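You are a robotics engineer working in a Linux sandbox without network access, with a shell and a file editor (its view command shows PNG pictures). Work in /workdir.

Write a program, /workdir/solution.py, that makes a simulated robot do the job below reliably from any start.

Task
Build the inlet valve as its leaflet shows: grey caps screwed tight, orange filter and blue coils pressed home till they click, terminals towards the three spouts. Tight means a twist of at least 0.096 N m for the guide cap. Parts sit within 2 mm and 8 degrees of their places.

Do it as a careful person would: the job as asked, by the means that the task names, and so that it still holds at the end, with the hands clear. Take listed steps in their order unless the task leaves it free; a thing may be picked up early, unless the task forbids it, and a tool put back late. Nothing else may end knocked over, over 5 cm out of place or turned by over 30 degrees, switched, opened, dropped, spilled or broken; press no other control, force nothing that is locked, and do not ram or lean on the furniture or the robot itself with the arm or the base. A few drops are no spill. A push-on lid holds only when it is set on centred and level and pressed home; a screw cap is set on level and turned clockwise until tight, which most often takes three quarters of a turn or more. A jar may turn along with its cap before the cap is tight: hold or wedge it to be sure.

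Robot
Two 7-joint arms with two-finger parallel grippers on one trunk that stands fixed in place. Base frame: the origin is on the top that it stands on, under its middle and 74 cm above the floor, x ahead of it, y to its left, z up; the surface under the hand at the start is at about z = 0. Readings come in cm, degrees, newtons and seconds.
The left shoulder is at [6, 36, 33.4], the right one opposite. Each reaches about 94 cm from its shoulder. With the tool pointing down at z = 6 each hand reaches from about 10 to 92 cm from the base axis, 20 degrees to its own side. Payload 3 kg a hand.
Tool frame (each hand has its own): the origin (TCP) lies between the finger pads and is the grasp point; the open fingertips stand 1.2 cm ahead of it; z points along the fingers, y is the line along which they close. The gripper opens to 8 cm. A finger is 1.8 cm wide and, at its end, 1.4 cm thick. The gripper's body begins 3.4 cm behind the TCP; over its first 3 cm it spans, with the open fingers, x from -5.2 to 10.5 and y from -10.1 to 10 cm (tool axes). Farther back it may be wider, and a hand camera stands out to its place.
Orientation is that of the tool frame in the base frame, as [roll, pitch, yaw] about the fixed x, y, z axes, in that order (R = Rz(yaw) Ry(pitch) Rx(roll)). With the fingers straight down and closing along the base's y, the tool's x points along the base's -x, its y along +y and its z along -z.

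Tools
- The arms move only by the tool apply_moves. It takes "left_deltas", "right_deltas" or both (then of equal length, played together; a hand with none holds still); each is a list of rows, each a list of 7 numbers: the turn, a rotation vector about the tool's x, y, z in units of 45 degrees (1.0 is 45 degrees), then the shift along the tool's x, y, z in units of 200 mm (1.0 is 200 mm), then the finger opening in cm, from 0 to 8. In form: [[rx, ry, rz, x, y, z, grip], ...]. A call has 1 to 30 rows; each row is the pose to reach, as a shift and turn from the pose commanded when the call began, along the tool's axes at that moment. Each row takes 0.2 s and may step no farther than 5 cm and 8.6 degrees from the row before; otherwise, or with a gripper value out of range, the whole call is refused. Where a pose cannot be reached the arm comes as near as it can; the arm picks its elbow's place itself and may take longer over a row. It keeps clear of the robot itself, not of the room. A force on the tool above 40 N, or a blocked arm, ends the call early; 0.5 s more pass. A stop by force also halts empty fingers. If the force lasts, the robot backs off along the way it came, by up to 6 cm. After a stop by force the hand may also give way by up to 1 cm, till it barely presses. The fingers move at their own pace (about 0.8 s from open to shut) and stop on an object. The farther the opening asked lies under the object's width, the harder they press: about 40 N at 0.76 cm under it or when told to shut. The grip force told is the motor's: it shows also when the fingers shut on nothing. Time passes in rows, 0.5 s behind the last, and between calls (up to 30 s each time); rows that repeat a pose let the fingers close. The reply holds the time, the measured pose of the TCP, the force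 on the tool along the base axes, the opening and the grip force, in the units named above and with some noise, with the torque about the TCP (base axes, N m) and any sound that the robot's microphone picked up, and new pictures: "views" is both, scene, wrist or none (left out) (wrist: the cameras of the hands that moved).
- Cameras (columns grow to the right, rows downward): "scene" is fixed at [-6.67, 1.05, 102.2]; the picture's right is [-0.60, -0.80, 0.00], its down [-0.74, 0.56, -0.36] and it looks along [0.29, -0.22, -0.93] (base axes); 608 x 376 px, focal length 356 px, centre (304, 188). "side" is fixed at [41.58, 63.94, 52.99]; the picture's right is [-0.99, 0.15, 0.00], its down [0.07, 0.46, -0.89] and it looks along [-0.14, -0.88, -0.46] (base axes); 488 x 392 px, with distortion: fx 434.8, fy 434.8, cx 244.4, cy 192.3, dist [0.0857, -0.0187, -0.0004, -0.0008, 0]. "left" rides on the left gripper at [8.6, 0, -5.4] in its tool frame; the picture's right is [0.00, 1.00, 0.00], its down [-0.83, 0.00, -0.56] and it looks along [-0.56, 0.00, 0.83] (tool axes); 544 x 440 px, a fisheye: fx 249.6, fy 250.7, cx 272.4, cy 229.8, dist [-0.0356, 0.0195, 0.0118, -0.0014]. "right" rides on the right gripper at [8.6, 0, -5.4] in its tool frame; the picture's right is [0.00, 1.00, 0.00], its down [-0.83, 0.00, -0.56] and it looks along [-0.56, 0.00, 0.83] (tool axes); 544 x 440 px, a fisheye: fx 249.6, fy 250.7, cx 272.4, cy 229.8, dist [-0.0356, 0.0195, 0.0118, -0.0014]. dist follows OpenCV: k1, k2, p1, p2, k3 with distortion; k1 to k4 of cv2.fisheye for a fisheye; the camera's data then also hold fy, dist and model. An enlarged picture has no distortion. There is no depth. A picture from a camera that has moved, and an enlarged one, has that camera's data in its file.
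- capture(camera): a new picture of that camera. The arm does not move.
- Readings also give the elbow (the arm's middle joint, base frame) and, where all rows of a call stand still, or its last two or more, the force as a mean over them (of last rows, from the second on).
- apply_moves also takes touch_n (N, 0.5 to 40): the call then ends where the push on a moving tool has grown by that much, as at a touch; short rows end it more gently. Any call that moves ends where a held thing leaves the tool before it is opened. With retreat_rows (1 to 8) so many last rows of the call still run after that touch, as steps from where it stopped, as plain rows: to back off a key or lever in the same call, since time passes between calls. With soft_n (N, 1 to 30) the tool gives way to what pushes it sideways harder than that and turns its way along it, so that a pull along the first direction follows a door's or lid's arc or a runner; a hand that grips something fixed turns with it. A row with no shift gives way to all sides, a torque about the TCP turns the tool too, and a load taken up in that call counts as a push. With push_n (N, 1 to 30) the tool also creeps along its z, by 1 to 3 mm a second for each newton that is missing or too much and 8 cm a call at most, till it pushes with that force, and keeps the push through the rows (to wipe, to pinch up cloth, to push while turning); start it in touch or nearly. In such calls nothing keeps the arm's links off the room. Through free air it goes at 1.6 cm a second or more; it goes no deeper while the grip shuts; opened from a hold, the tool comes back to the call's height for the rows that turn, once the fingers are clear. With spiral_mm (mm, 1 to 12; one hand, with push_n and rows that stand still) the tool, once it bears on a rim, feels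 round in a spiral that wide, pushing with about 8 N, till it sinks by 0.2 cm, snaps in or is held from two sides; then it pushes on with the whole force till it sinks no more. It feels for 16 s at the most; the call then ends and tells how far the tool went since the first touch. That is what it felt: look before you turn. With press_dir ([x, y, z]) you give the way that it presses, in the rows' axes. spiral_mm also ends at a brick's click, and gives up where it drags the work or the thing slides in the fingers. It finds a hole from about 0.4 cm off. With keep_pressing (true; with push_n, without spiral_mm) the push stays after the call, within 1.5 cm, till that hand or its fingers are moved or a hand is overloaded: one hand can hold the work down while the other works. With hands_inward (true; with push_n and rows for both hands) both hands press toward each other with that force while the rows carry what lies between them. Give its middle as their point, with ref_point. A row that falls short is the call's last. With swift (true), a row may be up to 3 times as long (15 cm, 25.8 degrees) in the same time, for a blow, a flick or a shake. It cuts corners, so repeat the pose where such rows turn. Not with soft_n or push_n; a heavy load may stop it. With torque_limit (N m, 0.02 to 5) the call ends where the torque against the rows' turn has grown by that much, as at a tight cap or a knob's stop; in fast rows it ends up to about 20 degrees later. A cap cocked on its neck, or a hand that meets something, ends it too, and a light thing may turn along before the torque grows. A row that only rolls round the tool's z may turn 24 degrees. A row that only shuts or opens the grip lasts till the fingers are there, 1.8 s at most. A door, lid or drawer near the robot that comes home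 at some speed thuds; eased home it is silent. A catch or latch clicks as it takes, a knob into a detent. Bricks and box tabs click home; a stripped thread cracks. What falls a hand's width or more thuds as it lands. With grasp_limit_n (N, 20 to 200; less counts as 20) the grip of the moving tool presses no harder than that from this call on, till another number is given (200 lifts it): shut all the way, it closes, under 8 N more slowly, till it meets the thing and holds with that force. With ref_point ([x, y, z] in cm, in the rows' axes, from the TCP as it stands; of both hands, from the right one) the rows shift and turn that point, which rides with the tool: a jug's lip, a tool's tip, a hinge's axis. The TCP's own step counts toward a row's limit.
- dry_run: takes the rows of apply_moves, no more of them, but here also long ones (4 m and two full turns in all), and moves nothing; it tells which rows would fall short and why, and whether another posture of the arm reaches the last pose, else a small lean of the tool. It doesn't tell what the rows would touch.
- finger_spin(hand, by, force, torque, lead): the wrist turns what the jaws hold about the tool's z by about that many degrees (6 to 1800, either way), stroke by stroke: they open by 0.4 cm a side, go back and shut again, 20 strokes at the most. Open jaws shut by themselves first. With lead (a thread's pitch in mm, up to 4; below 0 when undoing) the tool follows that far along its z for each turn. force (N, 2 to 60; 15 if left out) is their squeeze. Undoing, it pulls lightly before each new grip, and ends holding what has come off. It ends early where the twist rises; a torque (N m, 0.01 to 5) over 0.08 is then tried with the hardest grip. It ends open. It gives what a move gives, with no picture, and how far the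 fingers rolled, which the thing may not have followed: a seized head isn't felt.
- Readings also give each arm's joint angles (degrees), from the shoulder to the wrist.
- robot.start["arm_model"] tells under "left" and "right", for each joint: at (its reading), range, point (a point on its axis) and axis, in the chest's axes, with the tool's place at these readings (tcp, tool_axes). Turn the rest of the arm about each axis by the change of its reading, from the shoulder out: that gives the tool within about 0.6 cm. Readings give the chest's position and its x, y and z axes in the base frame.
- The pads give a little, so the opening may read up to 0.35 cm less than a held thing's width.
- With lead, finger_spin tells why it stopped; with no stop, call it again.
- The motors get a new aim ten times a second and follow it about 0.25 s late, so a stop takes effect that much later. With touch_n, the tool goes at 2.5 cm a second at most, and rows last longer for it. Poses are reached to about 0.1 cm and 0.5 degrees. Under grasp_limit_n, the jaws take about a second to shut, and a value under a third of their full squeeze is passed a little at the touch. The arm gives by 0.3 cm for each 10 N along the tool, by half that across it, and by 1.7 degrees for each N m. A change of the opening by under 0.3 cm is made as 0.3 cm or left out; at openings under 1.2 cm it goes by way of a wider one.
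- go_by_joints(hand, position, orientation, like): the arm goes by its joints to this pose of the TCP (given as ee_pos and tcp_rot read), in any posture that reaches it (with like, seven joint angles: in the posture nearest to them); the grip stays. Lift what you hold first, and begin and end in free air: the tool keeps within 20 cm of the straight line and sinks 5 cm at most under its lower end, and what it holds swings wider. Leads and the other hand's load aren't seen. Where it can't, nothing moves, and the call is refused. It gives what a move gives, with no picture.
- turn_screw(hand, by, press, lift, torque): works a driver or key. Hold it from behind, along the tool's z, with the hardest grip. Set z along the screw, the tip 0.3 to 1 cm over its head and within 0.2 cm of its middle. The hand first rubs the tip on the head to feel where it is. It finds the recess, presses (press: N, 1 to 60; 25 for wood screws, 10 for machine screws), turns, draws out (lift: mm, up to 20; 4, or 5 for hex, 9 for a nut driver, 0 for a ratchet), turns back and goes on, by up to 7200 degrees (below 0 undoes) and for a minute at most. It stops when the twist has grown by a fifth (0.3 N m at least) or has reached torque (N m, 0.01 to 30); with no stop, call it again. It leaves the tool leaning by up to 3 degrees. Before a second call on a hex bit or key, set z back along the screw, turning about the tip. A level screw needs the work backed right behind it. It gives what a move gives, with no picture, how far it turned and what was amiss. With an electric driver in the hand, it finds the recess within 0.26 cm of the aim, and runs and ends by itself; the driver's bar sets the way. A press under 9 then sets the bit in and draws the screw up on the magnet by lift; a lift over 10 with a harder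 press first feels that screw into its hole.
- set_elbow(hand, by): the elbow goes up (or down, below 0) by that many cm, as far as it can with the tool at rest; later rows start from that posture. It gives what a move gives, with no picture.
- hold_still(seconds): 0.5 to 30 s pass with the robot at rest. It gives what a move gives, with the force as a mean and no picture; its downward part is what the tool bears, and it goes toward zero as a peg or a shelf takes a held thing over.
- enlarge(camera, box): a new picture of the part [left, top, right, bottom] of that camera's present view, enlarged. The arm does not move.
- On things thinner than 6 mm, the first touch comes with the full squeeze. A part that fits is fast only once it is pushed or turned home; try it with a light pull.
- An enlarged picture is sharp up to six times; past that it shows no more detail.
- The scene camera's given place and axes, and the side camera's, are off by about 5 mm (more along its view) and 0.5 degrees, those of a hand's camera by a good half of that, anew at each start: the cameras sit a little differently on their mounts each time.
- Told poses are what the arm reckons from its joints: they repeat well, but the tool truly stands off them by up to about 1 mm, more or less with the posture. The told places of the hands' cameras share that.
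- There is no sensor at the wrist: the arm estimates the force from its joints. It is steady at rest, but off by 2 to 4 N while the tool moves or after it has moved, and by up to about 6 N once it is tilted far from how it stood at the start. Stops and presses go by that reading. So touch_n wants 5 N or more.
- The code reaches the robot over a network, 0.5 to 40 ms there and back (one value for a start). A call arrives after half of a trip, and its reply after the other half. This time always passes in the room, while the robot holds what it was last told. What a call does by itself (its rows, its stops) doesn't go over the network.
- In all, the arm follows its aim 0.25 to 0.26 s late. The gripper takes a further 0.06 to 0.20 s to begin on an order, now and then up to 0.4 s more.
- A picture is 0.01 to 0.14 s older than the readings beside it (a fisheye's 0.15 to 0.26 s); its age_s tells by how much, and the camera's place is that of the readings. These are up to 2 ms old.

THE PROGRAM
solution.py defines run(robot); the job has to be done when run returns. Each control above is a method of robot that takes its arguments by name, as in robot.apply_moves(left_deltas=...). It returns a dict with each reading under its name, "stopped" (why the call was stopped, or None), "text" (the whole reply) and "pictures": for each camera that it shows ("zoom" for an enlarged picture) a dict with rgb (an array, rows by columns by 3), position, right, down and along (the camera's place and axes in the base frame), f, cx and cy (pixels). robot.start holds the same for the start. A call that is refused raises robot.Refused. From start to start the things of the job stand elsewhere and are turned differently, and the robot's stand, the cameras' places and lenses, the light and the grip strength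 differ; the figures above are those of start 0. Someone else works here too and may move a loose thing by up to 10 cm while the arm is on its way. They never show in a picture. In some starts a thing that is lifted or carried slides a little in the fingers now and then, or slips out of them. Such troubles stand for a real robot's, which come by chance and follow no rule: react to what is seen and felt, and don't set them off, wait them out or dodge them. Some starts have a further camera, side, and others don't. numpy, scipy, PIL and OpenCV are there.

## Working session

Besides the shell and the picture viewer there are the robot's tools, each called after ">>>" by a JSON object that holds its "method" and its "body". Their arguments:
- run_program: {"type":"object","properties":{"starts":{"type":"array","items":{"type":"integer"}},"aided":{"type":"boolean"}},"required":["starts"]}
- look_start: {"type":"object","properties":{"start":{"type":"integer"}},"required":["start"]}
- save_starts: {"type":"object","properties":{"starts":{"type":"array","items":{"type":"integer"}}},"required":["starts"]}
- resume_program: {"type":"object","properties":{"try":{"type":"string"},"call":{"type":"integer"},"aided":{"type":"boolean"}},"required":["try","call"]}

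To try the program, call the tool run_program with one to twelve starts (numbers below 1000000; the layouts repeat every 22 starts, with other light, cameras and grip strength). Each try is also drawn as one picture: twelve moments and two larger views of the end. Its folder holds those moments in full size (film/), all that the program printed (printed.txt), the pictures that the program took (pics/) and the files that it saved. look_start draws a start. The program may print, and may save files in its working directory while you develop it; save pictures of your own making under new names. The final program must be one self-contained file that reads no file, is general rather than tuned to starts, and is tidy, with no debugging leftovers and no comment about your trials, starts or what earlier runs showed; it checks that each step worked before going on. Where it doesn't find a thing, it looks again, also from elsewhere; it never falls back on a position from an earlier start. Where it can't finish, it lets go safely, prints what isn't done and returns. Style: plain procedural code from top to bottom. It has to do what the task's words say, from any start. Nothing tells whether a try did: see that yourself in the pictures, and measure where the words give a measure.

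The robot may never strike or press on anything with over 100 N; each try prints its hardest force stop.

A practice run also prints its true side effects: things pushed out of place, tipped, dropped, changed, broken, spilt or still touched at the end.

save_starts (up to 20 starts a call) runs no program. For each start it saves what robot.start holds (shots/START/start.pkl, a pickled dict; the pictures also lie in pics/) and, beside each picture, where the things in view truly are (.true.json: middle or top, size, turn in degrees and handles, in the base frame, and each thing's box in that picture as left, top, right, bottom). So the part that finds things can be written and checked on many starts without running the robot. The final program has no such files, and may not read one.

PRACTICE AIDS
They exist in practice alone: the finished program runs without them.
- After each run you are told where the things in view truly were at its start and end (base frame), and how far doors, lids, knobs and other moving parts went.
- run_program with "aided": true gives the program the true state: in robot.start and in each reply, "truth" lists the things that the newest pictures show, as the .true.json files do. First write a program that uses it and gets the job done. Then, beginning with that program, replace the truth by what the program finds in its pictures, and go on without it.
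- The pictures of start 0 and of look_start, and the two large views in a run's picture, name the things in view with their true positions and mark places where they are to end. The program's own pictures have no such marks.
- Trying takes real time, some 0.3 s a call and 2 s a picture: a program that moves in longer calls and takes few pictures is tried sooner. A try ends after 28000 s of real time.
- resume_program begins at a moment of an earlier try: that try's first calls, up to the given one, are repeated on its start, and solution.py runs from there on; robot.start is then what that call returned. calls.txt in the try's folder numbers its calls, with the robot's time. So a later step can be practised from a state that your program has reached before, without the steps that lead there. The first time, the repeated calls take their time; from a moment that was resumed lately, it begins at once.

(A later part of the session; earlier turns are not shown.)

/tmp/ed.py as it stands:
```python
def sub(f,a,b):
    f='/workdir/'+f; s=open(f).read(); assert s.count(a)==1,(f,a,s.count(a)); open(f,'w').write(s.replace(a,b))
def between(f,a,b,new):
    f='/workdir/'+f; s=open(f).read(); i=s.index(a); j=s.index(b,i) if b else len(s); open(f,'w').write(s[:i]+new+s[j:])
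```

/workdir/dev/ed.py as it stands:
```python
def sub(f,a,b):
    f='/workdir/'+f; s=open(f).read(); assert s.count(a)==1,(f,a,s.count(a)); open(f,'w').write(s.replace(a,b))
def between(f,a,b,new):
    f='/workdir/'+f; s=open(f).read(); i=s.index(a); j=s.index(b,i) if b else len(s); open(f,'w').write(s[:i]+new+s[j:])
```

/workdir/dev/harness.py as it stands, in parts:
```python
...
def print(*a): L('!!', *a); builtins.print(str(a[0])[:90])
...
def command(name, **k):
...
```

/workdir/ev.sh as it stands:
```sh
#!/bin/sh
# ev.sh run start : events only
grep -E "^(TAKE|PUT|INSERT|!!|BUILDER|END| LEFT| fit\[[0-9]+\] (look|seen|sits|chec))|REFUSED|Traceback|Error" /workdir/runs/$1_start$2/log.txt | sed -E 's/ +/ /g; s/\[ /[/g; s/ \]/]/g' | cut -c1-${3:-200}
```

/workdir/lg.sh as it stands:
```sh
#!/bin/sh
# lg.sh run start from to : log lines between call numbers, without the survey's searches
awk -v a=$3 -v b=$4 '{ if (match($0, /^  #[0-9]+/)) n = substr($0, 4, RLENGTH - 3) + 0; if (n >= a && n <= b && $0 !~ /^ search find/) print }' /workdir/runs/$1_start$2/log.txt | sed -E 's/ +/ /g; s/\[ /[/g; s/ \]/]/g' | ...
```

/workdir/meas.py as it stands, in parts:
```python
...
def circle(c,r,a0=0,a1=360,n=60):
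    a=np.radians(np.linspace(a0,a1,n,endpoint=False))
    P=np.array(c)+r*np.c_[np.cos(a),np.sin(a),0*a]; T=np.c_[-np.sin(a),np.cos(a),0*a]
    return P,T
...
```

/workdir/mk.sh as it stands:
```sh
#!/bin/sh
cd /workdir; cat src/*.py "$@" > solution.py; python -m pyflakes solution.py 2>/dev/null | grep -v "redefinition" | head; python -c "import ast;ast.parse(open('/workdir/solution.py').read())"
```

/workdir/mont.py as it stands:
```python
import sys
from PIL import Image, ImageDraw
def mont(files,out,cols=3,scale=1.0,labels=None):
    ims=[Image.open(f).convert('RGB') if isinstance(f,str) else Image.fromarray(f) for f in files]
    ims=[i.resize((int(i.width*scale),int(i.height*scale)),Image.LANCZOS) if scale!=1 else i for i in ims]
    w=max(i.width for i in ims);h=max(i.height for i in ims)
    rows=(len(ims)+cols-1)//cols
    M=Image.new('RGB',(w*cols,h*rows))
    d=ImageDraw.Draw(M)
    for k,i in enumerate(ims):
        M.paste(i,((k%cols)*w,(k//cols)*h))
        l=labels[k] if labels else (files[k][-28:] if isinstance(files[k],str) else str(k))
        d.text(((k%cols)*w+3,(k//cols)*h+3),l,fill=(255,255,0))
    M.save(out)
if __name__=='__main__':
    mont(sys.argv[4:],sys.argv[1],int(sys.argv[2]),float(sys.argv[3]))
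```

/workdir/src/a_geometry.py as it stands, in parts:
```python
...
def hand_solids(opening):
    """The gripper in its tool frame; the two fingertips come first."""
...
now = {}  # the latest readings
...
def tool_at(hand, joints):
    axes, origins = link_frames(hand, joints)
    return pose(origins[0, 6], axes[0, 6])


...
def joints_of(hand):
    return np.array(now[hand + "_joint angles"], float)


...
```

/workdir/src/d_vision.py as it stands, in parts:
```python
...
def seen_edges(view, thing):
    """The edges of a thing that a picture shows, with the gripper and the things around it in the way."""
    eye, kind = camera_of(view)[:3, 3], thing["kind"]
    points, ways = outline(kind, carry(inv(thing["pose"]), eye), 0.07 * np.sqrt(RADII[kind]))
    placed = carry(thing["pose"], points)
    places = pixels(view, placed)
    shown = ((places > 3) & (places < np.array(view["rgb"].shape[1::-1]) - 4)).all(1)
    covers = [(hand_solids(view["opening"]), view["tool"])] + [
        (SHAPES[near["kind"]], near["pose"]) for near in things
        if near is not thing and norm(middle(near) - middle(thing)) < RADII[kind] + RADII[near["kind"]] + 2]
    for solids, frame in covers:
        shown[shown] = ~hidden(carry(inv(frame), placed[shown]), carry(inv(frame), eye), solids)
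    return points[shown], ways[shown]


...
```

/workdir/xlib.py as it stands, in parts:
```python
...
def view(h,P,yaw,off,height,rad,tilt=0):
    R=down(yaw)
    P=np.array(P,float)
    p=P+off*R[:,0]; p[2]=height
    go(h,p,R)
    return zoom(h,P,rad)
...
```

```bash
cd /workdir && ./ev.sh 020 6 190 | head -60
```

```text
BUILDER ['right', 'left'] {'left': (array([-0.17, -0.09, -0.19]), array([-0.08, -0.07, 0.03])), 'right': (array([-0.17, -0.14, 0.06]), array([-0.19, 0.31, 0.17]))} -75.0 73.0 15 real 162
TAKE filter right at [41.09 -16.73 1.4] hold 1 skew 0 lean -0 fits True cost 4.2 open 3.1 way 2 h14 #68 real 184
 fit[15] look_at filter share 0.89 at [41.19 -16.74 1.4] tilt 0.0 moved [-0. 0. -0.] [-0.01 0. -0.65] TRUE [41.1, -16.6, 1.4] tilt 0 yaw -51.0
INSERT ('filter', 5.6, 0.0) #80
 #81 REFUSED go_by_joints was refused: it found no way there; nothing moved [-81. -42. 87. 155. 62. 49. -47.]
!! the right arm finds no way to the posture planned
INSERT ('filter', 5.6, 0.0) #82
 fit[16] seen_shift valve share 0.76 at [32.5 -38.51 2.17] tilt 0.1 moved [0.01 0.04 -0.01] [0. 0. 0.] 
 fit[17] look_at_held filter share 0.00 at [36.68 -38.49 7.] tilt 0.1 moved [0. 0. 0.] [-0. -0. -0.] TRUE [36.3, -38.5, 6.8] tilt 3 yaw 90.0
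 LEFT filter [0.31 0.03 0.1]
 fit[18] sits_right filter share 0.86 at [36.79 -38.52 4.43] tilt 0.2 moved [0.1 -0.01 -0.07] [-0.26 -0.06 -0.68] TRUE [36.6, -38.5, 4.5] tilt 0 yaw 89.0
TAKE diaphragm right at [41.69 -49.34 0.65] hold 0 skew 0 lean -0 fits True cost 4.3 open 2.8 way 2 h14 #104 real 290
 fit[19] look_at diaphragm share 0.90 at [41.67 -49.44 0.65] tilt 0.0 moved [-0.02 -0.01 -0.] [-0. -0. -0.01] TRUE [41.6, -49.4, 0.7] tilt 0 yaw -18.0
INSERT ('diaphragm', 0.0, 0.0) #114
 #116 REFUSED go_by_joints was refused: it found no way there; nothing moved [92. -11. -107. 153. 155. -26. -67.]
!! the right arm finds no way to the posture planned
INSERT ('diaphragm', 0.0, 0.0) #117
 #119 REFUSED go_by_joints was refused: it found no way there; nothing moved [-24. -1. 8. 152. 98. -25. -42.]
 #121 REFUSED go_by_joints was refused: it found no way there; nothing moved [-88. 11. 73. 153. 155. -26. -67.]
!! the right arm finds no way to the posture planned
INSERT ('diaphragm', 0.0, 0.0) #122
 #123 REFUSED go_by_joints was refused: it found no way there; nothing moved [70. -13. -80. 161. 149. -25. -27.]
!! the right arm finds no way to the posture planned
INSERT ('diaphragm', 0.0, 0.0) #124
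 #125 REFUSED go_by_joints was refused: it found no way there; nothing moved [109. 13. -110. 153. 156. -25. -150.]
 #126 REFUSED go_by_joints was refused: it found no way there; nothing moved [139. 6. -74. 142. 156. -25. -153.]
 #127 REFUSED go_by_joints was refused: it found no way there; nothing moved [59. -2. -79. 113. 138. -25. -72.]
 #128 REFUSED go_by_joints was refused: it found no way there; nothing moved [107. -31. -75. 139. 156. -14. -115.]
!! the right arm finds no way to the posture planned
INSERT ('diaphragm', 0.0, 0.0) #129
 #130 REFUSED go_by_joints was refused: it found no way there; nothing moved [117. -10. -115. 129. 156. -25. -169.]
 #131 REFUSED go_by_joints was refused: it found no way there; nothing moved [110. 28. -156. 156. 156. -25. -90.]
 #133 REFUSED go_by_joints was refused: it found no way there; nothing moved [119. -15. -120. 146. 152. -29. -127.]
!! the right arm finds no way to the posture planned
INSERT ('diaphragm', 0.0, 0.0) #134
 #136 REFUSED go_by_joints was refused: it found no way there; nothing moved [-55. 14. 64. 148. 152. -28. -192.]
!! the right arm finds no way to the posture planned
INSERT ('diaphragm', 0.0, 0.0) #137
 #140 REFUSED go_by_joints was refused: it found no way there; nothing moved [43. 11. -73. 153. -155. -26. -127.]
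!! the right arm finds no way to the posture planned
INSERT ('diaphragm', 0.0, 0.0) #141
 #142 REFUSED go_by_joints was refused: it found no way there; nothing moved [-137. -11. 107. 153. -155. -26. -127.]
!! the right arm finds no way to the posture planned
INSERT ('diaphragm', 0.0, 0.0) #143
 #144 REFUSED go_by_joints was refused: it found no way there; nothing moved [-94. -11. 96. 156. -154. -25. 53.]
!! the right arm finds no way to the posture planned
INSERT ('diaphragm', 0.0, 0.0) #145
 #147 REFUSED go_by_joints was refused: it found no way there; nothing moved [86. 11. -84. 156. -154. -25. 53.]
!! the right arm finds no way to the posture planned
INSERT ('diaphragm', 0.0, 0.0) #148
 fit[20] seen_shift valve share 0.80 at [32.49 -38.54 2.16] tilt 0.1 moved [0. 0.01 -0.01] [-0. 0.01 0.] 
 fit[21] look_at_held diaphragm share 0.00 at [31.07 -38.52 5.47] tilt 0.1 moved [0. 0. 0.] [0. 0. 0.] TRUE [31.2, -38.4, 5.4] tilt 4 yaw -122.0
 LEFT diaphragm [-0.04 -0.03 0.29]
 fit[22] sits_right diaphragm share 0.92 at [31.06 -38.57 4.07] tilt 6.8 moved [-0.02 -0.02 0.28] [2.57 -6.37 -0.01] TRUE [31.0, -38.5, 4.0] tilt 11 yaw -121.0
!! the diaphragm does not sit right
TAKE diaphragm right at [31.06 -38.57 4.07] hold 0 skew 0 lean -0 fits True cost 10.2 open 2.8 way 2 h9 #164 real 426
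 fit[23] look_at diaphragm share 0.72 at [30.91 -38.59 3.79] tilt 0.0 moved [0.09 0.04 0.] [-0. -0. -0.05] TRUE [31.0, -38.5, 4.0] tilt 11 yaw -121.0
INSERT ('diaphragm', 0.0, 0.0) #175
 fit[24] seen_shift valve share 0.81 at [32.48 -38.57 2.17] tilt 0.1 moved [-0.01 -0.02 -0.] [-0. 0. 0.] 
 fit[25] look_at_held diaphragm share 0.00 at [31.11 -38.6 5.49] tilt 0.1 moved [0. 0. 0.] [-0. 0. -0.] TRUE [31.2, -38.6, 5.4] tilt 3 yaw -121.0
```

```bash
cd /workdir && ./ev.sh 020 8 190 | head -70
```

```text
BUILDER ['right', 'left'] {'left': (array([-0.06, -0.46, 0.86]), array([0.23, 0.04, -0.01])), 'right': (array([0.38, 0.01, -0.1]), array([-0.09, -0.23, -0.22]))} -80.0 73.0 15 real 164
TAKE filter right at [40.31 -18.77 1.4] hold 1 skew 0 lean -0 fits True cost 3.6 open 3.1 way 2 h14 #70 real 193
 fit[15] look_at filter share 0.88 at [40.6 -18.64 1.4] tilt 0.0 moved [-0. -0. -0.] [-0.01 -0.01 2.54] TRUE [40.7, -18.8, 1.4] tilt 0 yaw -107.0
INSERT ('filter', 5.6, 0.0) #82
 fit[16] seen_shift valve share 0.81 at [32.31 -43.29 2.16] tilt 0.1 moved [-0.09 0.04 -0.01] [-0. 0.04 -0.] 
 fit[17] look_at_held filter share 0.00 at [36.43 -43.24 6.96] tilt 0.1 moved [0. -0. 0.] [0. -0. 0.] TRUE [36.6, -43.3, 7.0] tilt 0 yaw -90.0
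 LEFT filter [-0.01 -0.17 0.01]
 fit[18] sits_right filter share 0.85 at [36.63 -43.33 4.34] tilt 0.4 moved [0.13 -0.03 -0.14] [0.01 0.27 0.46] TRUE [36.6, -43.5, 4.5] tilt 0 yaw -89.0
TAKE diaphragm right at [39.47 -14.45 0.65] hold 0 skew 0 lean -0 fits True cost 4.5 open 2.8 way 2 h14 #99 real 271
 fit[19] look_at diaphragm share 0.95 at [39.73 -14.3 0.65] tilt 0.0 moved [0. 0.01 0.] [-0. -0. -0.01] TRUE [39.8, -14.4, 0.7] tilt 0 yaw -177.0
!! the fingers did not close on the diaphragm
TAKE diaphragm right at [39.73 -14.3 0.65] hold 0 skew 0 lean -0 fits True cost 4.4 open 2.8 way 2 h14 #110 real 288
 fit[20] look_at diaphragm share 0.10 at [40.22 -12.26 0.84] tilt 120.9 moved [-0.03 0.22 0.01] [-0.08 0.15 -1.08] TRUE [44.2, -22.6, 0.7] tilt 0 yaw -174.0
!! a diaphragm is no longer where it was
TAKE diaphragm right at [44.06 -22.5 0.65] hold 0 skew 0 lean -0 fits True cost 4.6 open 2.8 way 2 h14 #120 real 302
 fit[22] look_at diaphragm share 0.93 at [44.14 -22.48 0.65] tilt 0.0 moved [0.03 -0.03 -0.] [-0.01 -0. 0.06] TRUE [44.2, -22.6, 0.7] tilt 0 yaw -174.0
INSERT ('diaphragm', 0.0, 0.0) #130
 fit[23] seen_shift valve share 0.81 at [32.45 -43.36 2.15] tilt 0.1 moved [0.04 -0.03 -0.02] [-0. 0.01 -0.03] 
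 fit[24] look_at_held diaphragm share 0.00 at [31.1 -43.41 5.36] tilt 0.4 moved [0. -0. 0.] [0. 0. 0.] TRUE [31.0, -43.6, 5.4] tilt 1 yaw 110.0
 LEFT diaphragm [-0.02 0.08 -0.08]
 fit[25] sits_right diaphragm share 0.93 at [30.98 -43.29 3.86] tilt 4.1 moved [-0.06 0.07 0.08] [-4.11 0.65 -0.15] TRUE [31.0, -43.5, 3.8] tilt 0 yaw 110.0
TAKE diaphragm right at [23.12 -31.84 0.65] hold 0 skew 0 lean 10 fits False cost 8.0 open 2.8 way 2 h9 #146 real 353
 fit[26] look_at diaphragm share 0.88 at [23.15 -31.84 0.65] tilt 0.0 moved [-0.04 -0.02 -0.] [-0. 0. -0.] TRUE [23.2, -32.0, 0.7] tilt 0 yaw -47.0
PUT diaphragm at [33. -64. 0.] lean 10 tilt 0 cost 4.7 goal z 1.89 #157
 #159 REFUSED go_by_joints was refused: it found no way there; nothing moved [-82. -37. 65. 144. 112. 18. 20.]
 #160 REFUSED go_by_joints was refused: it found no way there; nothing moved [-109. -44. 56. 117. 109. 35. 40.]
 #161 REFUSED go_by_joints was refused: it found no way there; nothing moved [-79. -32. 82. 156. 78. 4. 29.]
 #162 REFUSED go_by_joints was refused: it found no way there; nothing moved [-81. -52. 63. 111. 94. 13. 14.]
!! the right arm finds no way to the posture planned
PUT diaphragm at [33. -64. 0.] lean 10 tilt 0 cost 4.6 goal z 1.89 #163
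 #164 REFUSED go_by_joints was refused: it found no way there; nothing moved [-75. -58. 45. 115. 82. 51. 50.]
 #165 REFUSED go_by_joints was refused: it found no way there; nothing moved [-84. -16. 52. 133. 94. 14. 37.]
 #166 REFUSED go_by_joints was refused: it found no way there; nothing moved [-67. -22. 36. 138. 102. 41. 11.]
 #167 REFUSED go_by_joints was refused: it found no way there; nothing moved [-81. -57. 15. 142. 122. 22. 36.]
!! the right arm finds no way to the posture planned
PUT diaphragm at [33. -64. 0.] lean 10 tilt 0 cost 4.6 goal z 1.89 #168
 #169 REFUSED go_by_joints was refused: it found no way there; nothing moved [-86. -47. 37. 138. 78. 33. 61.]
 #170 REFUSED go_by_joints was refused: it found no way there; nothing moved [-72. -57. 45. 128. 111. 39. 43.]
 #171 REFUSED go_by_joints was refused: it found no way there; nothing moved [-108. -91. 55. 138. 87. 4. 44.]
 #172 REFUSED go_by_joints was refused: it found no way there; nothing moved [-68. -54. 56. 139. 65. 37. 23.]
!! the right arm finds no way to the posture planned
PUT diaphragm at [33. -64. 0.] lean 10 tilt 0 cost 4.6 goal z 1.89 #173
 fit[27] look_at_held diaphragm share 0.00 at [33.01 -64.03 2.63] tilt 0.1 moved [-0. -0. 0.] [-0. -0. -0.] TRUE [33.0, -64.0, 2.7] tilt 0 yaw -3.0
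TAKE diaphragm right at [33.08 -63.99 0.65] hold 0 skew 0 lean -0 fits True cost 3.8 open 2.8 way 2 h14 #185 real 421
 fit[28] look_at diaphragm share 0.93 at [33.02 -63.87 0.65] tilt 0.0 moved [0.02 0. -0.] [-0.01 -0.01 0.02] TRUE [33.1, -64.0, 0.7] tilt 0 yaw -3.0
INSERT ('diaphragm', 0.0, 5.2) #195
 fit[29] seen_shift valve share 0.70 at [32.41 -43.31 2.16] tilt 0.1 moved [0.01 0.02 -0.01] [-0. 0.01 -0.01] 
 fit[30] look_at_held diaphragm share 0.00 at [30.97 -38.1 5.45] tilt 0.1 moved [-0. 0. -0.] [-0. -0. 0.] TRUE [31.0, -43.5, 3.8] tilt 0 yaw 110.0
 LEFT diaphragm [-0.02 0.08 -0.14]
 fit[31] sits_right diaphragm share 0.48 at [31. -38.06 3.93] tilt 3.3 moved [-0.01 0.04 0.13] [-3.24 0.85 -0.02] TRUE [31.0, -43.5, 3.8] tilt 0 yaw 110.0
TAKE diaphragm left at [19.1 -27.08 0.65] hold 0 skew 0 lean -0 fits False cost 5.7 open 2.8 way 3 h14 #209 real 451
 fit[32] look_at diaphragm share 0.90 at [19.26 -27.21 0.65] tilt 0.0 moved [0. -0.03 -0.] [0. -0.01 0.37] TRUE [19.4, -27.3, 0.7] tilt 0 yaw 86.0
PUT diaphragm at [43. -24. 0.] lean 0 tilt 0 cost 5.0 goal z 1.90 #225
 fit[33] look_at_held diaphragm share 0.00 at [43.05 -23.97 2.59] tilt 0.1 moved [0. 0. 0.] [0. -0. 0.] TRUE [43.2, -24.0, 2.6] tilt 0 yaw 177.0
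TAKE diaphragm right at [42.97 -24.01 0.65] hold 0 skew 0 lean -0 fits True cost 3.5 open 2.8 way 2 h14 #236 real 506
 fit[34] look_at diaphragm share 0.94 at [43.13 -23.82 0.65] tilt 0.0 moved [0.04 0.02 0.] [-0.01 -0.01 -0.07] TRUE [43.1, -24.0, 0.7] tilt 0 yaw 177.0
INSERT ('diaphragm', 0.0, -5.2) #250
 fit[35] seen_shift valve share 0.69 at [32.43 -43.34 2.15] tilt 0.1 moved [0.03 -0.01 -0.02] [0.01 -0. -0.01] 
 fit[36] look_at_held diaphragm share 0.00 at [31.16 -48.67 11.86] tilt 0.4 moved [-0. -0. 0.] [0. -0. 0.] TRUE [31.2, -48.7, 11.9] tilt 0 yaw 160.0
 LEFT diaphragm [0.02 -0.04 3.23]
 fit[37] sits_right diaphragm share 0.94 at [30.99 -48.52 3.9] tilt 3.7 moved [-0.02 0.01 0.12] [-3.16 -2.11 0.01] TRUE [31.0, -48.7, 3.8] tilt 0 yaw 162.0
TAKE plunger right at [29.21 -20.95 1.91] hold 0 skew 0 lean -0 fits True cost 7.5 open 2.3 way 3 h14 #265 real 590
 fit[38] look_at plunger share 0.00 at [28.13 -21.96 0.62] tilt 90.0 moved [0. 0. 0.] [0. 0. 0.] TRUE [29.5, -21.0, 1.9] tilt 0 yaw 90.0
!! a plunger is no longer where it was
TAKE plunger right at [33.41 -20.99 1.9] hold 0 skew 0 lean -0 fits True cost 8.0 open 2.3 way 2 h9 #280 real 617
 fit[40] look_at plunger share 0.00 at [33. -19.86 0.62] tilt 90.0 moved [0. 0. 0.] [0. 0. 0.] TRUE [33.7, -21.0, 1.9] tilt 0 yaw 90.0
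!! a plunger is no longer where it was
TAKE plunger right at [28.52 -5.05 1.6] hold 0 skew 0 lean -0 fits True cost 3.6 open 2.3 way 2 h14 #293 real 640
 fit[42] look_at plunger share 0.24 at [29.63 -4.33 0.32] tilt 90.1 moved [0.13 -0.34 -0.01] [-0.14 -0.03 -0.62] TRUE [29.5, -21.0, 1.9] tilt 0 yaw 90.0
!! a plunger is no longer where it was
```

```bash
cd /workdir && ./lg.sh 020 6 78 100 170; ./lg.sh 020 6 113 164 170 | grep -v "^!!\|^INSERT"
```

```text
 #78 145s ap r n1 {'grasp_limit_n': 200} [41.17 -16.69 2.93] q[-48 47 62 146 -82 41 -136] F[-1.5, -2.4, 2.1] op 1.4 37.3
 #79 146s ap r n2 [41.14 -16.73 4.91] q[-51 45 66 147 -78 41 -138] F[-1.3, -1.7, 0.6] op 1.4 37.1
 #80 148s ap r n4 [41.13 -16.8 14.12] q[-69 42 90 151 -62 49 -148] F[2.1, -0.5, -0.2] op 1.4 37.4
INSERT ('filter', 5.6, 0.0) #80
 #81 REFUSED go_by_joints was refused: it found no way there; nothing moved [-81. -42. 87. 155. 62. 49. -47.]
!! the right arm finds no way to the posture planned
INSERT ('filter', 5.6, 0.0) #82
 #83 155s go r dq 0 [43.51 -2.79 23.82] q[0 6 43 126 -8 61 -90] F[0.1, -3.0, -0.5] op 1.4 36.9
 #84 157s go r dq 1 [13.48 7.51 79.18] q[66 -30 -2 101 47 72 -32] F[0.4, -0.1, -0.4] op 1.4 36.6
 #85 159s go r dq 0 [42. 1.1 23.56] q[86 10 -53 128 53 66 -39] F[-0.3, -0.4, 4.4] op 1.4 37.3
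 #86 161s go r dq 3 [44.83 -20.21 13.07] q[94 28 -76 141 54 61 -41] F[-1.1, -1.1, 0.4] op 1.4 37.2
 #87 162s go r dq 1 [43.76 -38.58 19.04] q[104 50 -104 154 59 61 -46] F[0.6, -1.2, -0.8] op 1.4 36.4
 #88 164s go r dq 3 [43.76 -38.53 12.05] q[95 48 -87 154 70 52 -51] F[-1.2, -2.9, 2.3] op 1.4 36.6
 fit[16] seen_shift valve share 0.76 at [32.5 -38.51 2.17] tilt 0.1 moved [0.01 0.04 -0.01] [0. 0. 0.] 
 #91 166s ap r n3 [36.69 -38.55 11.92] q[110 48 -95 166 73 50 -53] F[1.1, -3.3, -0.3] op 1.4 36.7
 #92 168s ap r n4 {'touch_n': 8} [36.69 -38.49 8.53] q[102 45 -84 164 81 46 -57] F[-3.2, -1.6, 1.5] op 1.4 36.9
 fit[17] look_at_held filter share 0.00 at [36.68 -38.49 7.] tilt 0.1 moved [0. 0. 0.] [-0. -0. -0.] TRUE [36.3, -38.5, 6.8] tilt 3 yaw 90.0
 goal [36.68 -38.5 6.02]
 #95 170s ap r n1 {'touch_n': 8} [36.68 -38.51 7.93] q[100 45 -82 164 82 45 -58] F[-0.6, -1.6, 1.0] op 1.4 36.8
 #96 171s ap r n18 {'touch_n': 6} [36.67 -38.54 7.52] q[99 45 -81 164 83 45 -58] F[-1.3, 1.4, 1.0] op 1.4 37.1 stopped in row 6 (right hand): the force on the tool change
 #97 184s ap r n3 {'push_n': 10, 'spiral_mm': 3} [37. -38.49 6.24] q[94 44 -76 162 85 43 -58] F[-0.4, -1.7, 5.2] op 1.4 37.0 the right tool went since the first touch: [0
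 #98 186s ap r n8 {'push_n': 20} [36.99 -38.47 6.12] q[94 44 -76 162 85 43 -59] F[-3.1, 0.7, 21.1] op 1.4 37.1 heard: snap
 LEFT filter [0.31 0.03 0.1]
 #99 187s ap r n3 [36.98 -38.46 6.12] q[94 44 -76 162 85 42 -59] F[0.7, -2.5, -3.7] op 1.4 37.3
 #100 188s ap r n1 [36.98 -38.46 6.12] q[94 44 -76 162 85 42 -59] F[0.2, -1.7, 2.9] op 2.11 0.0
 #113 206s ap r n2 [41.69 -49.43 3.91] q[72 72 -73 150 95 66 -31] F[-0.3, -0.8, 1.1] op 0.9 3.0
 #114 207s ap r n4 [41.72 -49.37 14.03] q[80 70 -92 153 80 73 -27] F[-0.4, -2.1, -1.0] op 0.9 3.0
 #115 210s go r dq 2 [47.87 -53.98 20.37] q[86 32 -98 153 117 25 -45] F[-1.9, -0.4, 2.0] op 0.9 3.6
 #116 REFUSED go_by_joints was refused: it found no way there; nothing moved [92. -11. -107. 153. 155. -26. -67.]
 #118 214s go r dq 1 [38.05 -57.18 9.73] q[31 16 -46 153 107 0 -43] F[-0.1, -0.3, 1.3] op 0.9 3.1
 #119 REFUSED go_by_joints was refused: it found no way there; nothing moved [-24. -1. 8. 152. 98. -25. -42.]
 #120 216s go r dq 3 [46.41 -58.59 20.01] q[22 2 -37 145 107 -10 -43] F[-0.7, 0.0, 0.1] op 0.9 3.7
 #121 REFUSED go_by_joints was refused: it found no way there; nothing moved [-88. 11. 73. 153. 155. -26. -67.]
 #123 REFUSED go_by_joints was refused: it found no way there; nothing moved [70. -13. -80. 161. 149. -25. -27.]
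 #125 REFUSED go_by_joints was refused: it found no way there; nothing moved [109. 13. -110. 153. 156. -25. -150.]
 #126 REFUSED go_by_joints was refused: it found no way there; nothing moved [139. 6. -74. 142. 156. -25. -153.]
 #127 REFUSED go_by_joints was refused: it found no way there; nothing moved [59. -2. -79. 113. 138. -25. -72.]
 #128 REFUSED go_by_joints was refused: it found no way there; nothing moved [107. -31. -75. 139. 156. -14. -115.]
 #130 REFUSED go_by_joints was refused: it found no way there; nothing moved [117. -10. -115. 129. 156. -25. -169.]
 #131 REFUSED go_by_joints was refused: it found no way there; nothing moved [110. 28. -156. 156. 156. -25. -90.]
 #132 229s go r dq 3 [48.96 -32.34 18.83] q[56 -11 -46 155 95 6 -104] F[-0.9, -0.1, 1.6] op 0.9 2.8
 #133 REFUSED go_by_joints was refused: it found no way there; nothing moved [119. -15. -120. 146. 152. -29. -127.]
 #135 234s go r dq 11 [47.25 -38.47 62.64] q[1 -46 10 140 110 -9 -125] F[-2.2, -1.0, -0.7] op 0.9 2.9
 #136 REFUSED go_by_joints was refused: it found no way there; nothing moved [-55. 14. 64. 148. 152. -28. -192.]
 #138 239s go r dq 2 [54.76 -38.61 76.65] q[24 -35 -16 132 18 -16 -128] F[-3.4, -0.6, -0.8] op 0.9 2.6
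 #139 242s go r dq 6 [57.53 -20.08 67.8] q[56 -26 -46 125 -67 -23 -141] F[-1.3, -1.5, 1.6] op 0.9 3.7
 #140 REFUSED go_by_joints was refused: it found no way there; nothing moved [43. 11. -73. 153. -155. -26. -127.]
 #142 REFUSED go_by_joints was refused: it found no way there; nothing moved [-137. -11. 107. 153. -155. -26. -127.]
 #144 REFUSED go_by_joints was refused: it found no way there; nothing moved [-94. -11. 96. 156. -154. -25. 53.]
 #146 252s go r dq 3 [48.93 -15.43 29.51] q[68 -7 -62 141 -109 -25 -45] F[-3.9, 0.0, 0.4] op 0.9 3.4
 #147 REFUSED go_by_joints was refused: it found no way there; nothing moved [86. 11. -84. 156. -154. -25. 53.]
 #149 256s go r dq 3 [39.22 -27.97 16.16] q[104 19 -105 154 -122 -26 -59] F[1.2, 1.5, 0.9] op 0.9 3.1
 #150 257s go r dq 4 [28.22 -40.19 13.96] q[88 13 -108 158 -152 -29 -76] F[0.5, 1.0, 0.4] op 0.9 3.3
 fit[20] seen_shift valve share 0.80 at [32.49 -38.54 2.16] tilt 0.1 moved [0. 0.01 -0.01] [-0. 0.01 0.] 
 #153 260s ap r n2 [31.09 -38.62 14.02] q[78 16 -94 154 -148 -31 -75] F[-2.3, -2.7, 0.4] op 0.9 2.7
 #154 263s ap r n8 {'touch_n': 8} [31.06 -38.52 6.76] q[38 19 -57 157 -127 -20 -99] F[-1.7, -1.0, 0.2] op 0.9 3.0
 fit[21] look_at_held diaphragm share 0.00 at [31.07 -38.52 5.47] tilt 0.1 moved [0. 0. 0.] [0. 0. 0.] TRUE [31.2, -38.4, 5.4] tilt 4 yaw -122.0
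 goal [31.07 -38.55 5.09]
 #157 265s ap r n1 {'touch_n': 8} [31.08 -38.53 6.07] q[35 20 -54 157 -125 -19 -101] F[-0.1, -2.1, 0.7] op 0.9 2.7
 #158 267s ap r n10 {'touch_n': 6} [31.03 -38.58 5.38] q[29 19 -49 158 -122 -17 -106] F[-1.0, -1.9, 0.7] op 0.9 3.4 stopped in row 9 (right hand): the force on the tool c
 LEFT diaphragm [-0.04 -0.03 0.29]
 #159 268s ap r n1 [31.03 -38.58 5.38] q[29 19 -49 158 -122 -17 -106] F[-1.0, -2.0, 0.6] op 1.79 0.1
 #160 269s ap r n2 [31.07 -38.62 7.34] q[40 18 -59 157 -130 -21 -96] F[-1.3, -0.3, 0.0] op 1.79 0.0
 #161 270s ap r n3 [31.04 -38.57 14.02] q[78 14 -93 154 -151 -30 -71] F[-0.7, -0.7, -0.4] op 1.79 0.1
 fit[22] sits_right diaphragm share 0.92 at [31.06 -38.57 4.07] tilt 6.8 moved [-0.02 -0.02 0.28] [2.57 -6.37 -0.01] TRUE [31.0, -38.5, 4.0] tilt 11 yaw -121.0
TAKE diaphragm right at [31.06 -38.57 4.07] hold 0 skew 0 lean -0 fits True cost 10.2 open 2.8 way 2 h9 #164 real 426
```

```bash
cd /workdir && cat > dev/x1.py <<'EOF'

def gj(hand, q, like=True):
    f = tool_at(hand, q); a = Rotation.from_matrix(f[:3, :3]).as_euler("xyz", degrees=True)
    k = dict(like=[float(x) for x in q]) if like else {}
    try: command("go_by_joints", hand=hand, position=f[:3, 3].tolist(), orientation=a.tolist(), **k); return True
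    except Trouble as e: return False
def run(r):
    global robot
    import time
    robot = r
    now.update(r.start, settled=True)
    log = open('log.txt', 'w')
    np.set_printoptions(precision=0, suppress=True)
    q0 = joints_of('right')
    for q in ([59, -2, -79, 113, 138, -25, -72], [107, -31, -75, 139, 156, -14, -115], [70, -13, -80, 161, 149, -25, -27], [139, 6, -74, 142, 156, -25, -153], [92, -11, -107, 153, 155, -26, -67]):
        q = np.array(q, float)
        line = np.linspace(q0, q, 9)
        print('TARGET', q, file=log)
        done = []
        for p in line[1:]:
            t = time.time(); ok = gj('right', p)
            print('  ', ok, p, joints_of('right') - p if ok else '', tool_at('right', p)[:3, 3], f'{time.time() - t:.1f}s', file=log, flush=True)
            if ok: done.append(p)
        for p in done[::-1][1:] + [q0]:
            if not gj('right', p): print('   back refused', p, file=log)
EOF
./mk.sh dev/x1.py
```

```text
(no output)
```

>>> {"method": "resume_program", "body": {"try": "020_start6", "call": 120}}

```text
start 6: the program ran to its end; ended at 300 s after 80 calls; force stops 0; side effects: diaphragm is still touched; picture: runs/022_start6/film.png
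truly, at the start (base frame, cm): valve diaphragm middle [22.5, -39.1, 0.7], turned 104.0 degrees; valve plunger middle [25.3, -16.0, 1.9], turned 90.0 degrees; valve diaphragm middle [41.6, -49.4, 0.7], turned -18.0 degrees; valve plunger middle [29.5, -16.0, 1.9], turned 90.0 degrees; valve diaphragm middle [12.7, -19.0, 0.7], turned -123.0 degrees; valve plunger middle [33.7, -16.0, 1.9], turned 90.0 degrees; guide cap middle [41.7, -55.1, 1.3], turned 5.0 degrees; valve coil middle [30.3, -53.5, 1.4], turned -101.0 degrees; guide cap middle [43.6, -30.9, 1.3], turned -154.0 degrees; valve coil middle [7.2, -62.7, 1.4], turned 115.0 degrees; guide cap middle [47.1, -41.9, 1.3], turned -158.0 degrees; valve coil middle [27.4, -67.1, 1.4], turned -177.0 degrees; inlet filter middle [41.1, -16.6, 1.4], turned -51.0 degrees; valve leaflet middle [62.5, -40.8, 13.3], turned -89.0 degrees; blue plug middle [32.4, -3.2, 3.1], turned 90.0 degrees; brown plug middle [28.6, -3.2, 3.1], turned 90.0 degrees
truly, at the end (base frame, cm): valve diaphragm middle [22.5, -39.1, 0.7], turned 104.0 degrees; valve plunger middle [25.3, -16.0, 1.9], turned 90.0 degrees; valve diaphragm middle [47.1, -58.8, 18.6], turned -54.0 degrees; valve plunger middle [29.5, -16.0, 1.9], turned 90.0 degrees; valve diaphragm middle [12.7, -19.0, 0.7], turned -123.0 degrees; valve plunger middle [33.7, -16.0, 1.9], turned 90.0 degrees; guide cap middle [41.7, -55.1, 1.3], turned 5.0 degrees; valve coil middle [30.3, -53.5, 1.4], turned -101.0 degrees; guide cap middle [43.6, -30.9, 1.3], turned -154.0 degrees; valve coil middle [7.2, -62.7, 1.4], turned 115.0 degrees; guide cap middle [47.1, -41.9, 1.3], turned -158.0 degrees; valve coil middle [27.4, -67.1, 1.4], turned -177.0 degrees; inlet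 filter middle [36.6, -38.5, 4.5], turned 91.0 degrees; valve leaflet middle [62.5, -40.8, 13.3], turned -89.0 degrees
```

```bash
cd /workdir && cat runs/022_start6/log.txt | sed -E 's/ +/ /g; s/\.( |\])/\1/g'
```

```text
TARGET [ 59 -2 -79 113 138 -25 -72]
 True [ 27 1 -42 141 110 -12 -46] [-5 -1 6 2 -6 -0 6] [ 48 -60 23] 1.6s
 True [ 31 1 -47 137 114 -13 -50] [-10 -1 11 2 -9 -0 9] [ 50 -61 25] 1.4s
 True [ 36 0 -52 133 118 -15 -53] [-15 -1 16 2 -5 0 5] [ 51 -62 28] 1.5s
 True [ 41 -0 -58 129 122 -17 -57] [-20 -0 20 0 -2 -0 2] [ 52 -63 30] 1.8s
 True [ 45 -1 -63 125 126 -19 -61] [-25 0 25 -0 2 0 -2] [ 53 -64 33] 1.8s
 True [ 50 -1 -68 121 130 -21 -65] [-30 1 29 -1 4 0 -4] [ 53 -65 35] 2.5s
 True [ 54 -2 -74 117 134 -23 -68] [-10 1 9 -0 3 1 -3] [ 54 -65 38] 3.7s
 True [ 59 -2 -79 113 138 -25 -72] [-4 1 3 -0 3 0 -3] [ 54 -66 40] 1.9s
TARGET [ 107 -31 -75 139 156 -14 -115]
 True [ 33 -3 -41 144 112 -10 -51] [ 3 -0 -2 0 -2 -0 3] [ 49 -54 22] 2.0s
 True [ 43 -7 -46 144 119 -11 -60] [ -4 -0 6 3 -10 0 12] [ 50 -48 23] 2.3s
 True [ 54 -11 -51 143 125 -11 -70] [-0 -0 1 0 -3 -0 3] [ 51 -42 24] 1.7s
 True [ 65 -15 -56 142 131 -12 -79] [ -1 -1 2 3 -12 -0 14] [ 51 -36 25] 1.4s
 True [ 75 -19 -61 141 137 -12 -88] [ 0 -1 1 2 -8 -0 9] [ 50 -30 25] 1.8s
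 True [ 86 -23 -65 141 144 -13 -97] [ 0 -0 2 1 -6 -0 8] [ 49 -24 25] 1.7s
 True [ 96 -27 -70 140 150 -13 -106] [ -0 -1 3 2 -10 0 12] [ 46 -18 25] 1.7s
 True [ 107 -31 -75 139 156 -14 -115] [ 0 -1 2 1 -8 -0 10] [ 43 -12 25] 1.8s
TARGET [ 70 -13 -80 161 149 -25 -27]
 True [ 28 -0 -42 147 111 -12 -40] [ 2 0 -2 -1 3 -0 -4] [ 44 -58 19] 1.0s
 True [ 34 -2 -47 149 117 -13 -38] [-5 0 5 -0 1 0 -1] [ 42 -56 18] 1.2s
 True [ 40 -4 -53 151 122 -15 -36] [ 2 0 -2 -0 1 -0 -1] [ 39 -55 17] 1.6s
 True [ 46 -6 -58 153 128 -17 -35] [-3 0 3 -0 1 0 -1] [ 37 -53 16] 1.3s
 True [ 52 -8 -64 155 133 -19 -33] [ 2 -0 -2 -0 -0 -0 -0] [ 34 -51 15] 1.3s
 True [ 58 -9 -69 157 138 -21 -31] [-1 -0 1 0 0 0 -1] [ 32 -49 14] 1.2s
 True [ 64 -11 -75 159 144 -23 -29] [ 0 -1 0 0 -2 -0 2] [ 29 -46 13] 1.4s
 True [ 70 -13 -80 161 149 -25 -27] [-0 0 0 0 0 0 -1] [ 26 -43 12] 1.3s
TARGET [ 139 6 -74 142 156 -25 -153]
 True [ 37 2 -41 145 112 -12 -56] [ 3 -1 -2 3 -12 -0 13] [ 48 -51 20] 2.1s
 True [ 51 3 -46 144 119 -13 -70] [-1 -0 1 1 -4 -0 5] [ 49 -44 19] 1.8s
 True [ 66 3 -51 144 125 -15 -84] [-14 -1 15 1 -6 -1 6] [ 49 -37 19] 1.5s
 True [ 81 4 -55 144 131 -17 -98] [-5 -1 6 0 -3 -1 3] [ 47 -30 19] 1.7s
 True [ 95 4 -60 143 137 -19 -111] [-6 -1 7 1 -5 -1 5] [ 44 -23 18] 1.3s
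 True [ 110 5 -65 143 144 -21 -125] [-6 -2 7 1 -6 -1 7] [ 40 -17 18] 1.6s
 True [ 124 5 -69 142 150 -23 -139] [-4 -1 6 1 -4 -1 5] [ 34 -12 18] 2.5s
 True [ 139 6 -74 142 156 -25 -153] [-6 -2 7 1 -6 -1 7] [28 -8 18] 2.0s
TARGET [ 92 -11 -107 153 155 -26 -67]
 True [ 31 -0 -45 146 112 -12 -45] [-1 0 1 0 -1 -0 1] [ 45 -58 20] 1.1s
 True [ 40 -2 -54 147 118 -14 -48] [-8 -0 9 1 -3 0 3] [ 43 -57 19] 1.6s
 True [ 48 -3 -63 148 124 -16 -52] [ 1 -1 -1 0 -2 -0 2] [ 41 -56 18] 1.9s
 True [ 57 -5 -72 149 131 -18 -55] [-1 -1 2 1 -3 -0 3] [ 38 -55 17] 1.6s
 True [ 66 -6 -81 150 137 -20 -58] [ 1 -2 0 1 -5 -1 6] [ 36 -53 16] 1.5s
 True [ 75 -8 -89 151 143 -22 -61] [-1 -2 2 1 -5 -1 6] [ 34 -51 14] 1.6s
 True [ 83 -9 -98 152 149 -24 -64] [-3 -3 5 1 -7 -1 8] [ 32 -48 13] 1.2s
 True [ 92 -11 -107 153 155 -26 -67] [-4 -2 6 1 -6 -1 7] [ 29 -46 12] 1.5s
```

```bash
cd /workdir && cat dev/lib.py; cat > dev/fl.py <<'EOF'
"""load fits of a run; S = namespace of the source"""
import pickle, glob, json, sys, os, numpy as np, cv2
from PIL import Image
S = {}
exec(compile(''.join(open(f).read() for f in sorted(glob.glob('/workdir/src/*.py'))), 'src', 'exec'), S)
np.set_printoptions(precision=2, suppress=True, linewidth=200)
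def load(run, start):
    d = f'/workdir/runs/{run}_start{start}/'
    recs = pickle.load(open(d + 'fits.pkl', 'rb'))
    metas = {f: json.load(open(f)) for f in sorted(glob.glob(d + 'pics/*.json')) if 'true' not in f}
    def pic(v):
        best = min(metas, key=lambda f: np.abs(np.array(metas[f]['position']) - v['position']).sum() + np.abs(np.array(metas[f]['along']) - v['along']).sum() * 10 + abs(metas[f]['f'] - v['f']) / 100 + abs(metas[f]['cx'] - v['cx']) / 100+ abs(metas[f]['cy'] - v['cy']) / 100)
        return dict(v, rgb=np.array(Image.open(best[:-5] + '.png').convert('RGB')), file=best)
    def get(i):
        r = dict(recs[i]); r['views'] = [pic(v) for v in r['views']]
        S['things'][:] = [dict(t) for t in r['things']]; S['mount'].update(r['mount']); S['bench_tint'].update(r['tint'])
        return r
    return recs, get
def draw(view, thing, colour=(0, 255, 0), img=None, scale=1):
    img = cv2.resize(view['rgb'], None, fx=scale, fy=scale) if img is None else img
    pts, _ = S['seen_edges'](view, thing)
    for u, v in S['pixels'](view, S['carry'](thing['pose'], pts)) * scale: cv2.circle(img, (int(round(u)), int(round(v))), 1, colour, -1)
    return img
def sheet(imgs, name, cols=4, size=400):
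    imgs = [cv2.resize(i, (size, size), interpolation=cv2.INTER_AREA) for i in imgs]
    while len(imgs) % cols: imgs.append(imgs[0] * 0)
    Image.fromarray(np.vstack([np.hstack(imgs[i:i + cols]) for i in range(0, len(imgs), cols)])).save('/workdir/v/' + name + '.png')
EOF
cat > t1.py <<'EOF'
from dev.fl import *
recs, get = load('020', 4)
imgs = []
for i in (16, 19, 23, 37):
    r = get(i); v = r['views'][0]; t = dict(kind=r['kind'], pose=r['start'])
    print(v['file'], v['rgb'].shape, v['opening'], len(S['seen_edges'](v, t)[0]))
    imgs.append(draw(v, t))
sheet(imgs, 'a')
EOF
python t1.py; cat runs/020_start4/pics/120_zoom.json
```

```text
import sys,pickle,glob,json,os
sys.path.insert(0,'/workdir')
from mont import mont
def load(run):
    return pickle.load(open(glob.glob(f'/workdir/runs/{run}/**/views.pkl',recursive=True)[0],'rb'))
SURVEYS=sorted([os.path.basename(p) for p in glob.glob('/workdir/runs/01[78]_start*')],key=lambda s:int(s.split('start')[1]))
def source(g,upto='z'):
    for f in sorted(glob.glob('/workdir/src/*.py')):
        if os.path.basename(f)[0]<=upto: exec(compile(open(f).read(),f,'exec'),g)
    g['np'].set_printoptions(precision=2,suppress=True,linewidth=170)
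KIND={'valve diaphragm':'diaphragm','valve plunger':'plunger','guide cap':'cap','valve coil':'coil','inlet filter':'filter'}
def truth_things(g,truth):
    np=g['np']; out=[]
    for t in truth:
        k=KIND.get(t['name'])
        if not k: continue
        turn,pose,X,Y,Z=g['turn'],g['pose'],g['X'],g['Y'],g['Z']
        if k=='coil': A=turn(Z,t['yaw']-90); c=[0.7,0,1.4]
        elif k=='cap': A=turn(Z,t['yaw'])@turn(Y,t['tilt']); c=[0,0,2.35]
        else: A=turn(Z,t['yaw'])@turn(Y,t['tilt']); c=g['MIDDLES'][k]
        out.append(dict(kind=k,pose=pose(np.array(t['centre'])-g['carry'](A,c))@A))
    return out
def overlay(g,view,ths,scale=1):
    cv2,np=g['cv2'],g['np']; im=cv2.resize(view['rgb'],None,fx=scale,fy=scale)
    for t in ths:
        p,_=g['seen_edges'](view,t)
        for u,v in (g['pixels'](view,g['carry'](t['pose'],p))+.5)*scale-.5: cv2.circle(im,(int(round(u*16)),int(round(v*16))),9,(255,0,0),-1,cv2.LINE_AA,4)
    return im
def setup(g,d):
    np=g['np']; g['things'].clear(); g['lenses'].update(d['lenses'])
    for h in g['HANDS']:
        g['mount'][h]=np.eye(4)
        w=[v for v in d['views'] if v['name']=='wide' and v['hand']==h]
        g['learn_bench_tint'](w[0] if w else d['lenses'][h])
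/workdir/runs/020_start4/pics/106_zoom.json (544, 544, 3) 3.18 0
/workdir/runs/020_start4/pics/136_zoom.json (544, 544, 3) 1.4 0
/workdir/runs/020_start4/pics/166_zoom.json (544, 544, 3) 0.88 0
/workdir/runs/020_start4/pics/267_zoom.json (544, 544, 3) 0.59 0
{"position": [43.15, -2.3, 19.58], "right": [-0.9945, 0.1052, 0.0043], "down": [0.0895, 0.823, 0.5609], "along": [0.0555, 0.5582, -0.8278], "f": 1377.0, "cx": 284.4, "cy": 490.8, "age_s": 0.182}
```

View /workdir/v/a.png

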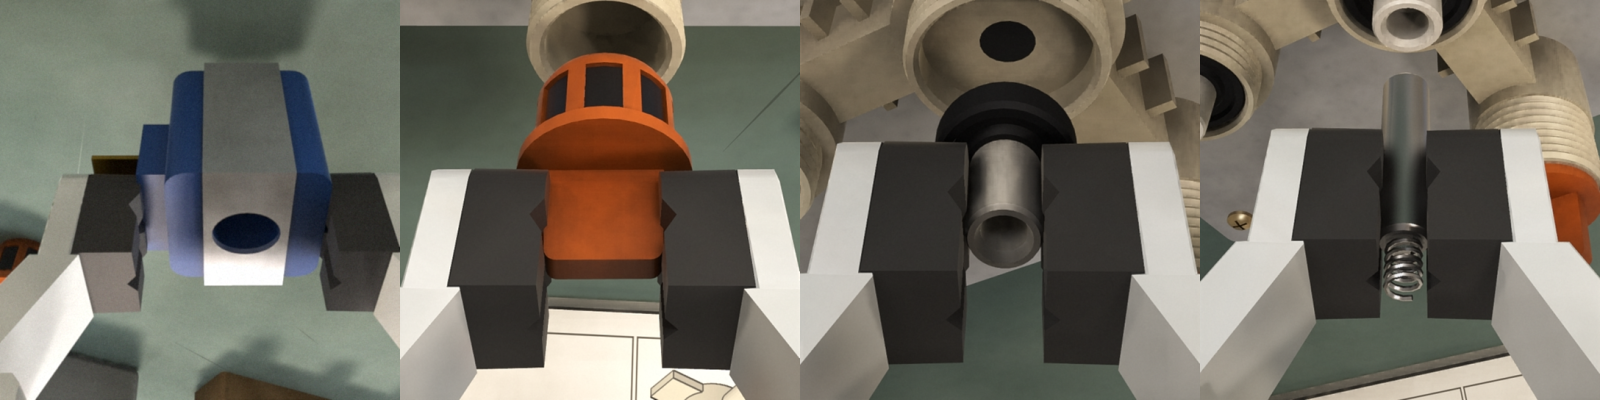

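```bash
cd /workdir && python - <<'EOF'
exec(open('/workdir/dev/ed.py').read())
sub('src/d_vision.py', 'covers = [(hand_solids(view["opening"]), view["tool"])] + [', 'covers = [(hand_solids(view["opening"])[:7], view["tool"])] + [')
EOF
cat > t1.py <<'EOF'
from dev.fl import *
KIND={'valve diaphragm':'diaphragm','valve plunger':'plunger','guide cap':'cap','valve coil':'coil','inlet filter':'filter'}
imgs = []
for st in (4, 6, 8):
  recs, get = load('020', st)
  for i, r in enumerate(recs):
    if r['who'] != 'look_at_held': continue
    r = get(i); v = r['views'][0]; t = dict(kind=r['kind'], pose=r['start'].copy()); A = v['tool'][:3, :3]
    m0 = S['middle'](t)
    sh = S['fit']([v], t, r['leeways'], **r['k'])
    tr = min([x for x in r['truth'] if KIND.get(x['name']) == r['kind']], key=lambda x: np.linalg.norm(np.array(x['centre']) - m0))
    print(st, i, r['kind'], f'{sh:.2f}', 'moved', (S['middle'](t) - m0) @ A, S['spin_of'](t['pose'] @ np.linalg.inv(r['start'])) @ A, 'true-fit', (tr['centre'] - S['middle'](t)) @ A, 'tilt', round(S['tilt_of'](t), 1), tr['tilt'])
    imgs.append(draw(v, t))
sheet(imgs[:2] + imgs[5:8] + imgs[9:16], 'a')
EOF
python t1.py
```

```text
4 16 coil 0.89 moved [-0.13  0.02 -0.06] [ 0.05 -0.05 -0.04] true-fit [ 0.12 -0.05  0.05] tilt 0.2 0
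4 19 filter 0.90 moved [0.05 0.02 0.03] [ 0.06 -0.14 -0.02] true-fit [ 0.08 -0.02 -0.01] tilt 0.2 0
4 23 diaphragm 0.83 moved [-0.1   0.   -0.09] [-0.09 -1.52  0.05] true-fit [ 0.07  0.01 -0.01] tilt 1.1 1
4 27 diaphragm 0.79 moved [-0.04  0.03  0.04] [ 0.   -0.2   0.04] true-fit [ 0.08 -0.01 -0.06] tilt 0.4 1
4 30 diaphragm 0.77 moved [-0.05  0.01 -0.15] [ 0.07  0.06 -0.01] true-fit [0.05 0.07 0.09] tilt 0.2 1
4 33 diaphragm 0.74 moved [-0.11  0.03 -0.02] [0.06 0.33 0.05] true-fit [0.09 0.02 0.07] tilt 0.8 1
4 37 plunger 0.69 moved [-0.02  0.    0.01] [ 0.05 -0.76  0.  ] true-fit [ 0.03 -0.01  0.02] tilt 0.7 0
4 41 plunger 0.72 moved [-0.07  0.07 -0.04] [-0.29 -1.21 -0.  ] true-fit [-0.   -0.09  0.01] tilt 1.2 0
4 45 plunger 0.80 moved [-0.06  0.03 -0.  ] [ 0.01 -3.82  0.  ] true-fit [-0.07 -0.03  0.  ] tilt 3.8 0
6 17 filter 0.53 moved [ 0.16 -0.04  0.04] [-0.02  1.08  0.  ] true-fit [0.22 0.03 0.16] tilt 1.1 3
6 21 diaphragm 0.71 moved [ 0.05  0.06 -0.04] [0.03 0.19 0.03] true-fit [ 0.12 -0.1   0.11] tilt 0.3 4
6 25 diaphragm 0.51 moved [ 0.1  -0.01  0.13] [0.09 0.99 0.01] true-fit [-0.02  0.03 -0.04] tilt 1.1 3
6 28 diaphragm 0.79 moved [0.03 0.06 0.01] [-0.    0.37  0.05] true-fit [ 0.08 -0.03  0.03] tilt 0.4 4
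6 31 diaphragm 0.72 moved [-0.07 -0.01  0.01] [-0.15 -0.16 -0.04] true-fit [ 0.09  0.04 -0.05] tilt 0.4 1
8 17 filter 0.74 moved [-0.13  0.07  0.  ] [-0.05 -0.26 -0.  ] true-fit [-0.04 -0.13 -0.04] tilt 0.4 0
8 24 diaphragm 0.52 moved [-0.07 -0.01 -0.05] [-0.07 -0.68 -0.02] true-fit [-0.13  0.02  0.01] tilt 0.4 1
8 27 diaphragm 0.86 moved [-0.02 -0.09 -0.01] [-0.02  0.87 -0.05] true-fit [ 0.02  0.07 -0.06] tilt 0.8 0
8 30 diaphragm 0.18 moved [ 0.01 -0.02  0.01] [-0.06 -0.16  0.  ] true-fit [-5.22  1.46  1.63] tilt 0.1 0
8 33 diaphragm 0.78 moved [ 0.02 -0.02  0.11] [ 0.03 -2.87 -0.01] true-fit [-0.17  0.07 -0.12] tilt 3.0 0
8 36 diaphragm 0.76 moved [-0.06  0.06  0.02] [-0.05  0.34  0.07] true-fit [ 0.02 -0.06 -0.06] tilt 0.7 0
8 47 plunger 0.73 moved [-0.07  0.03 -0.05] [-0.33 -3.18 -0.01] true-fit [ 0.15 -0.06  0.03] tilt 3.3 1
```

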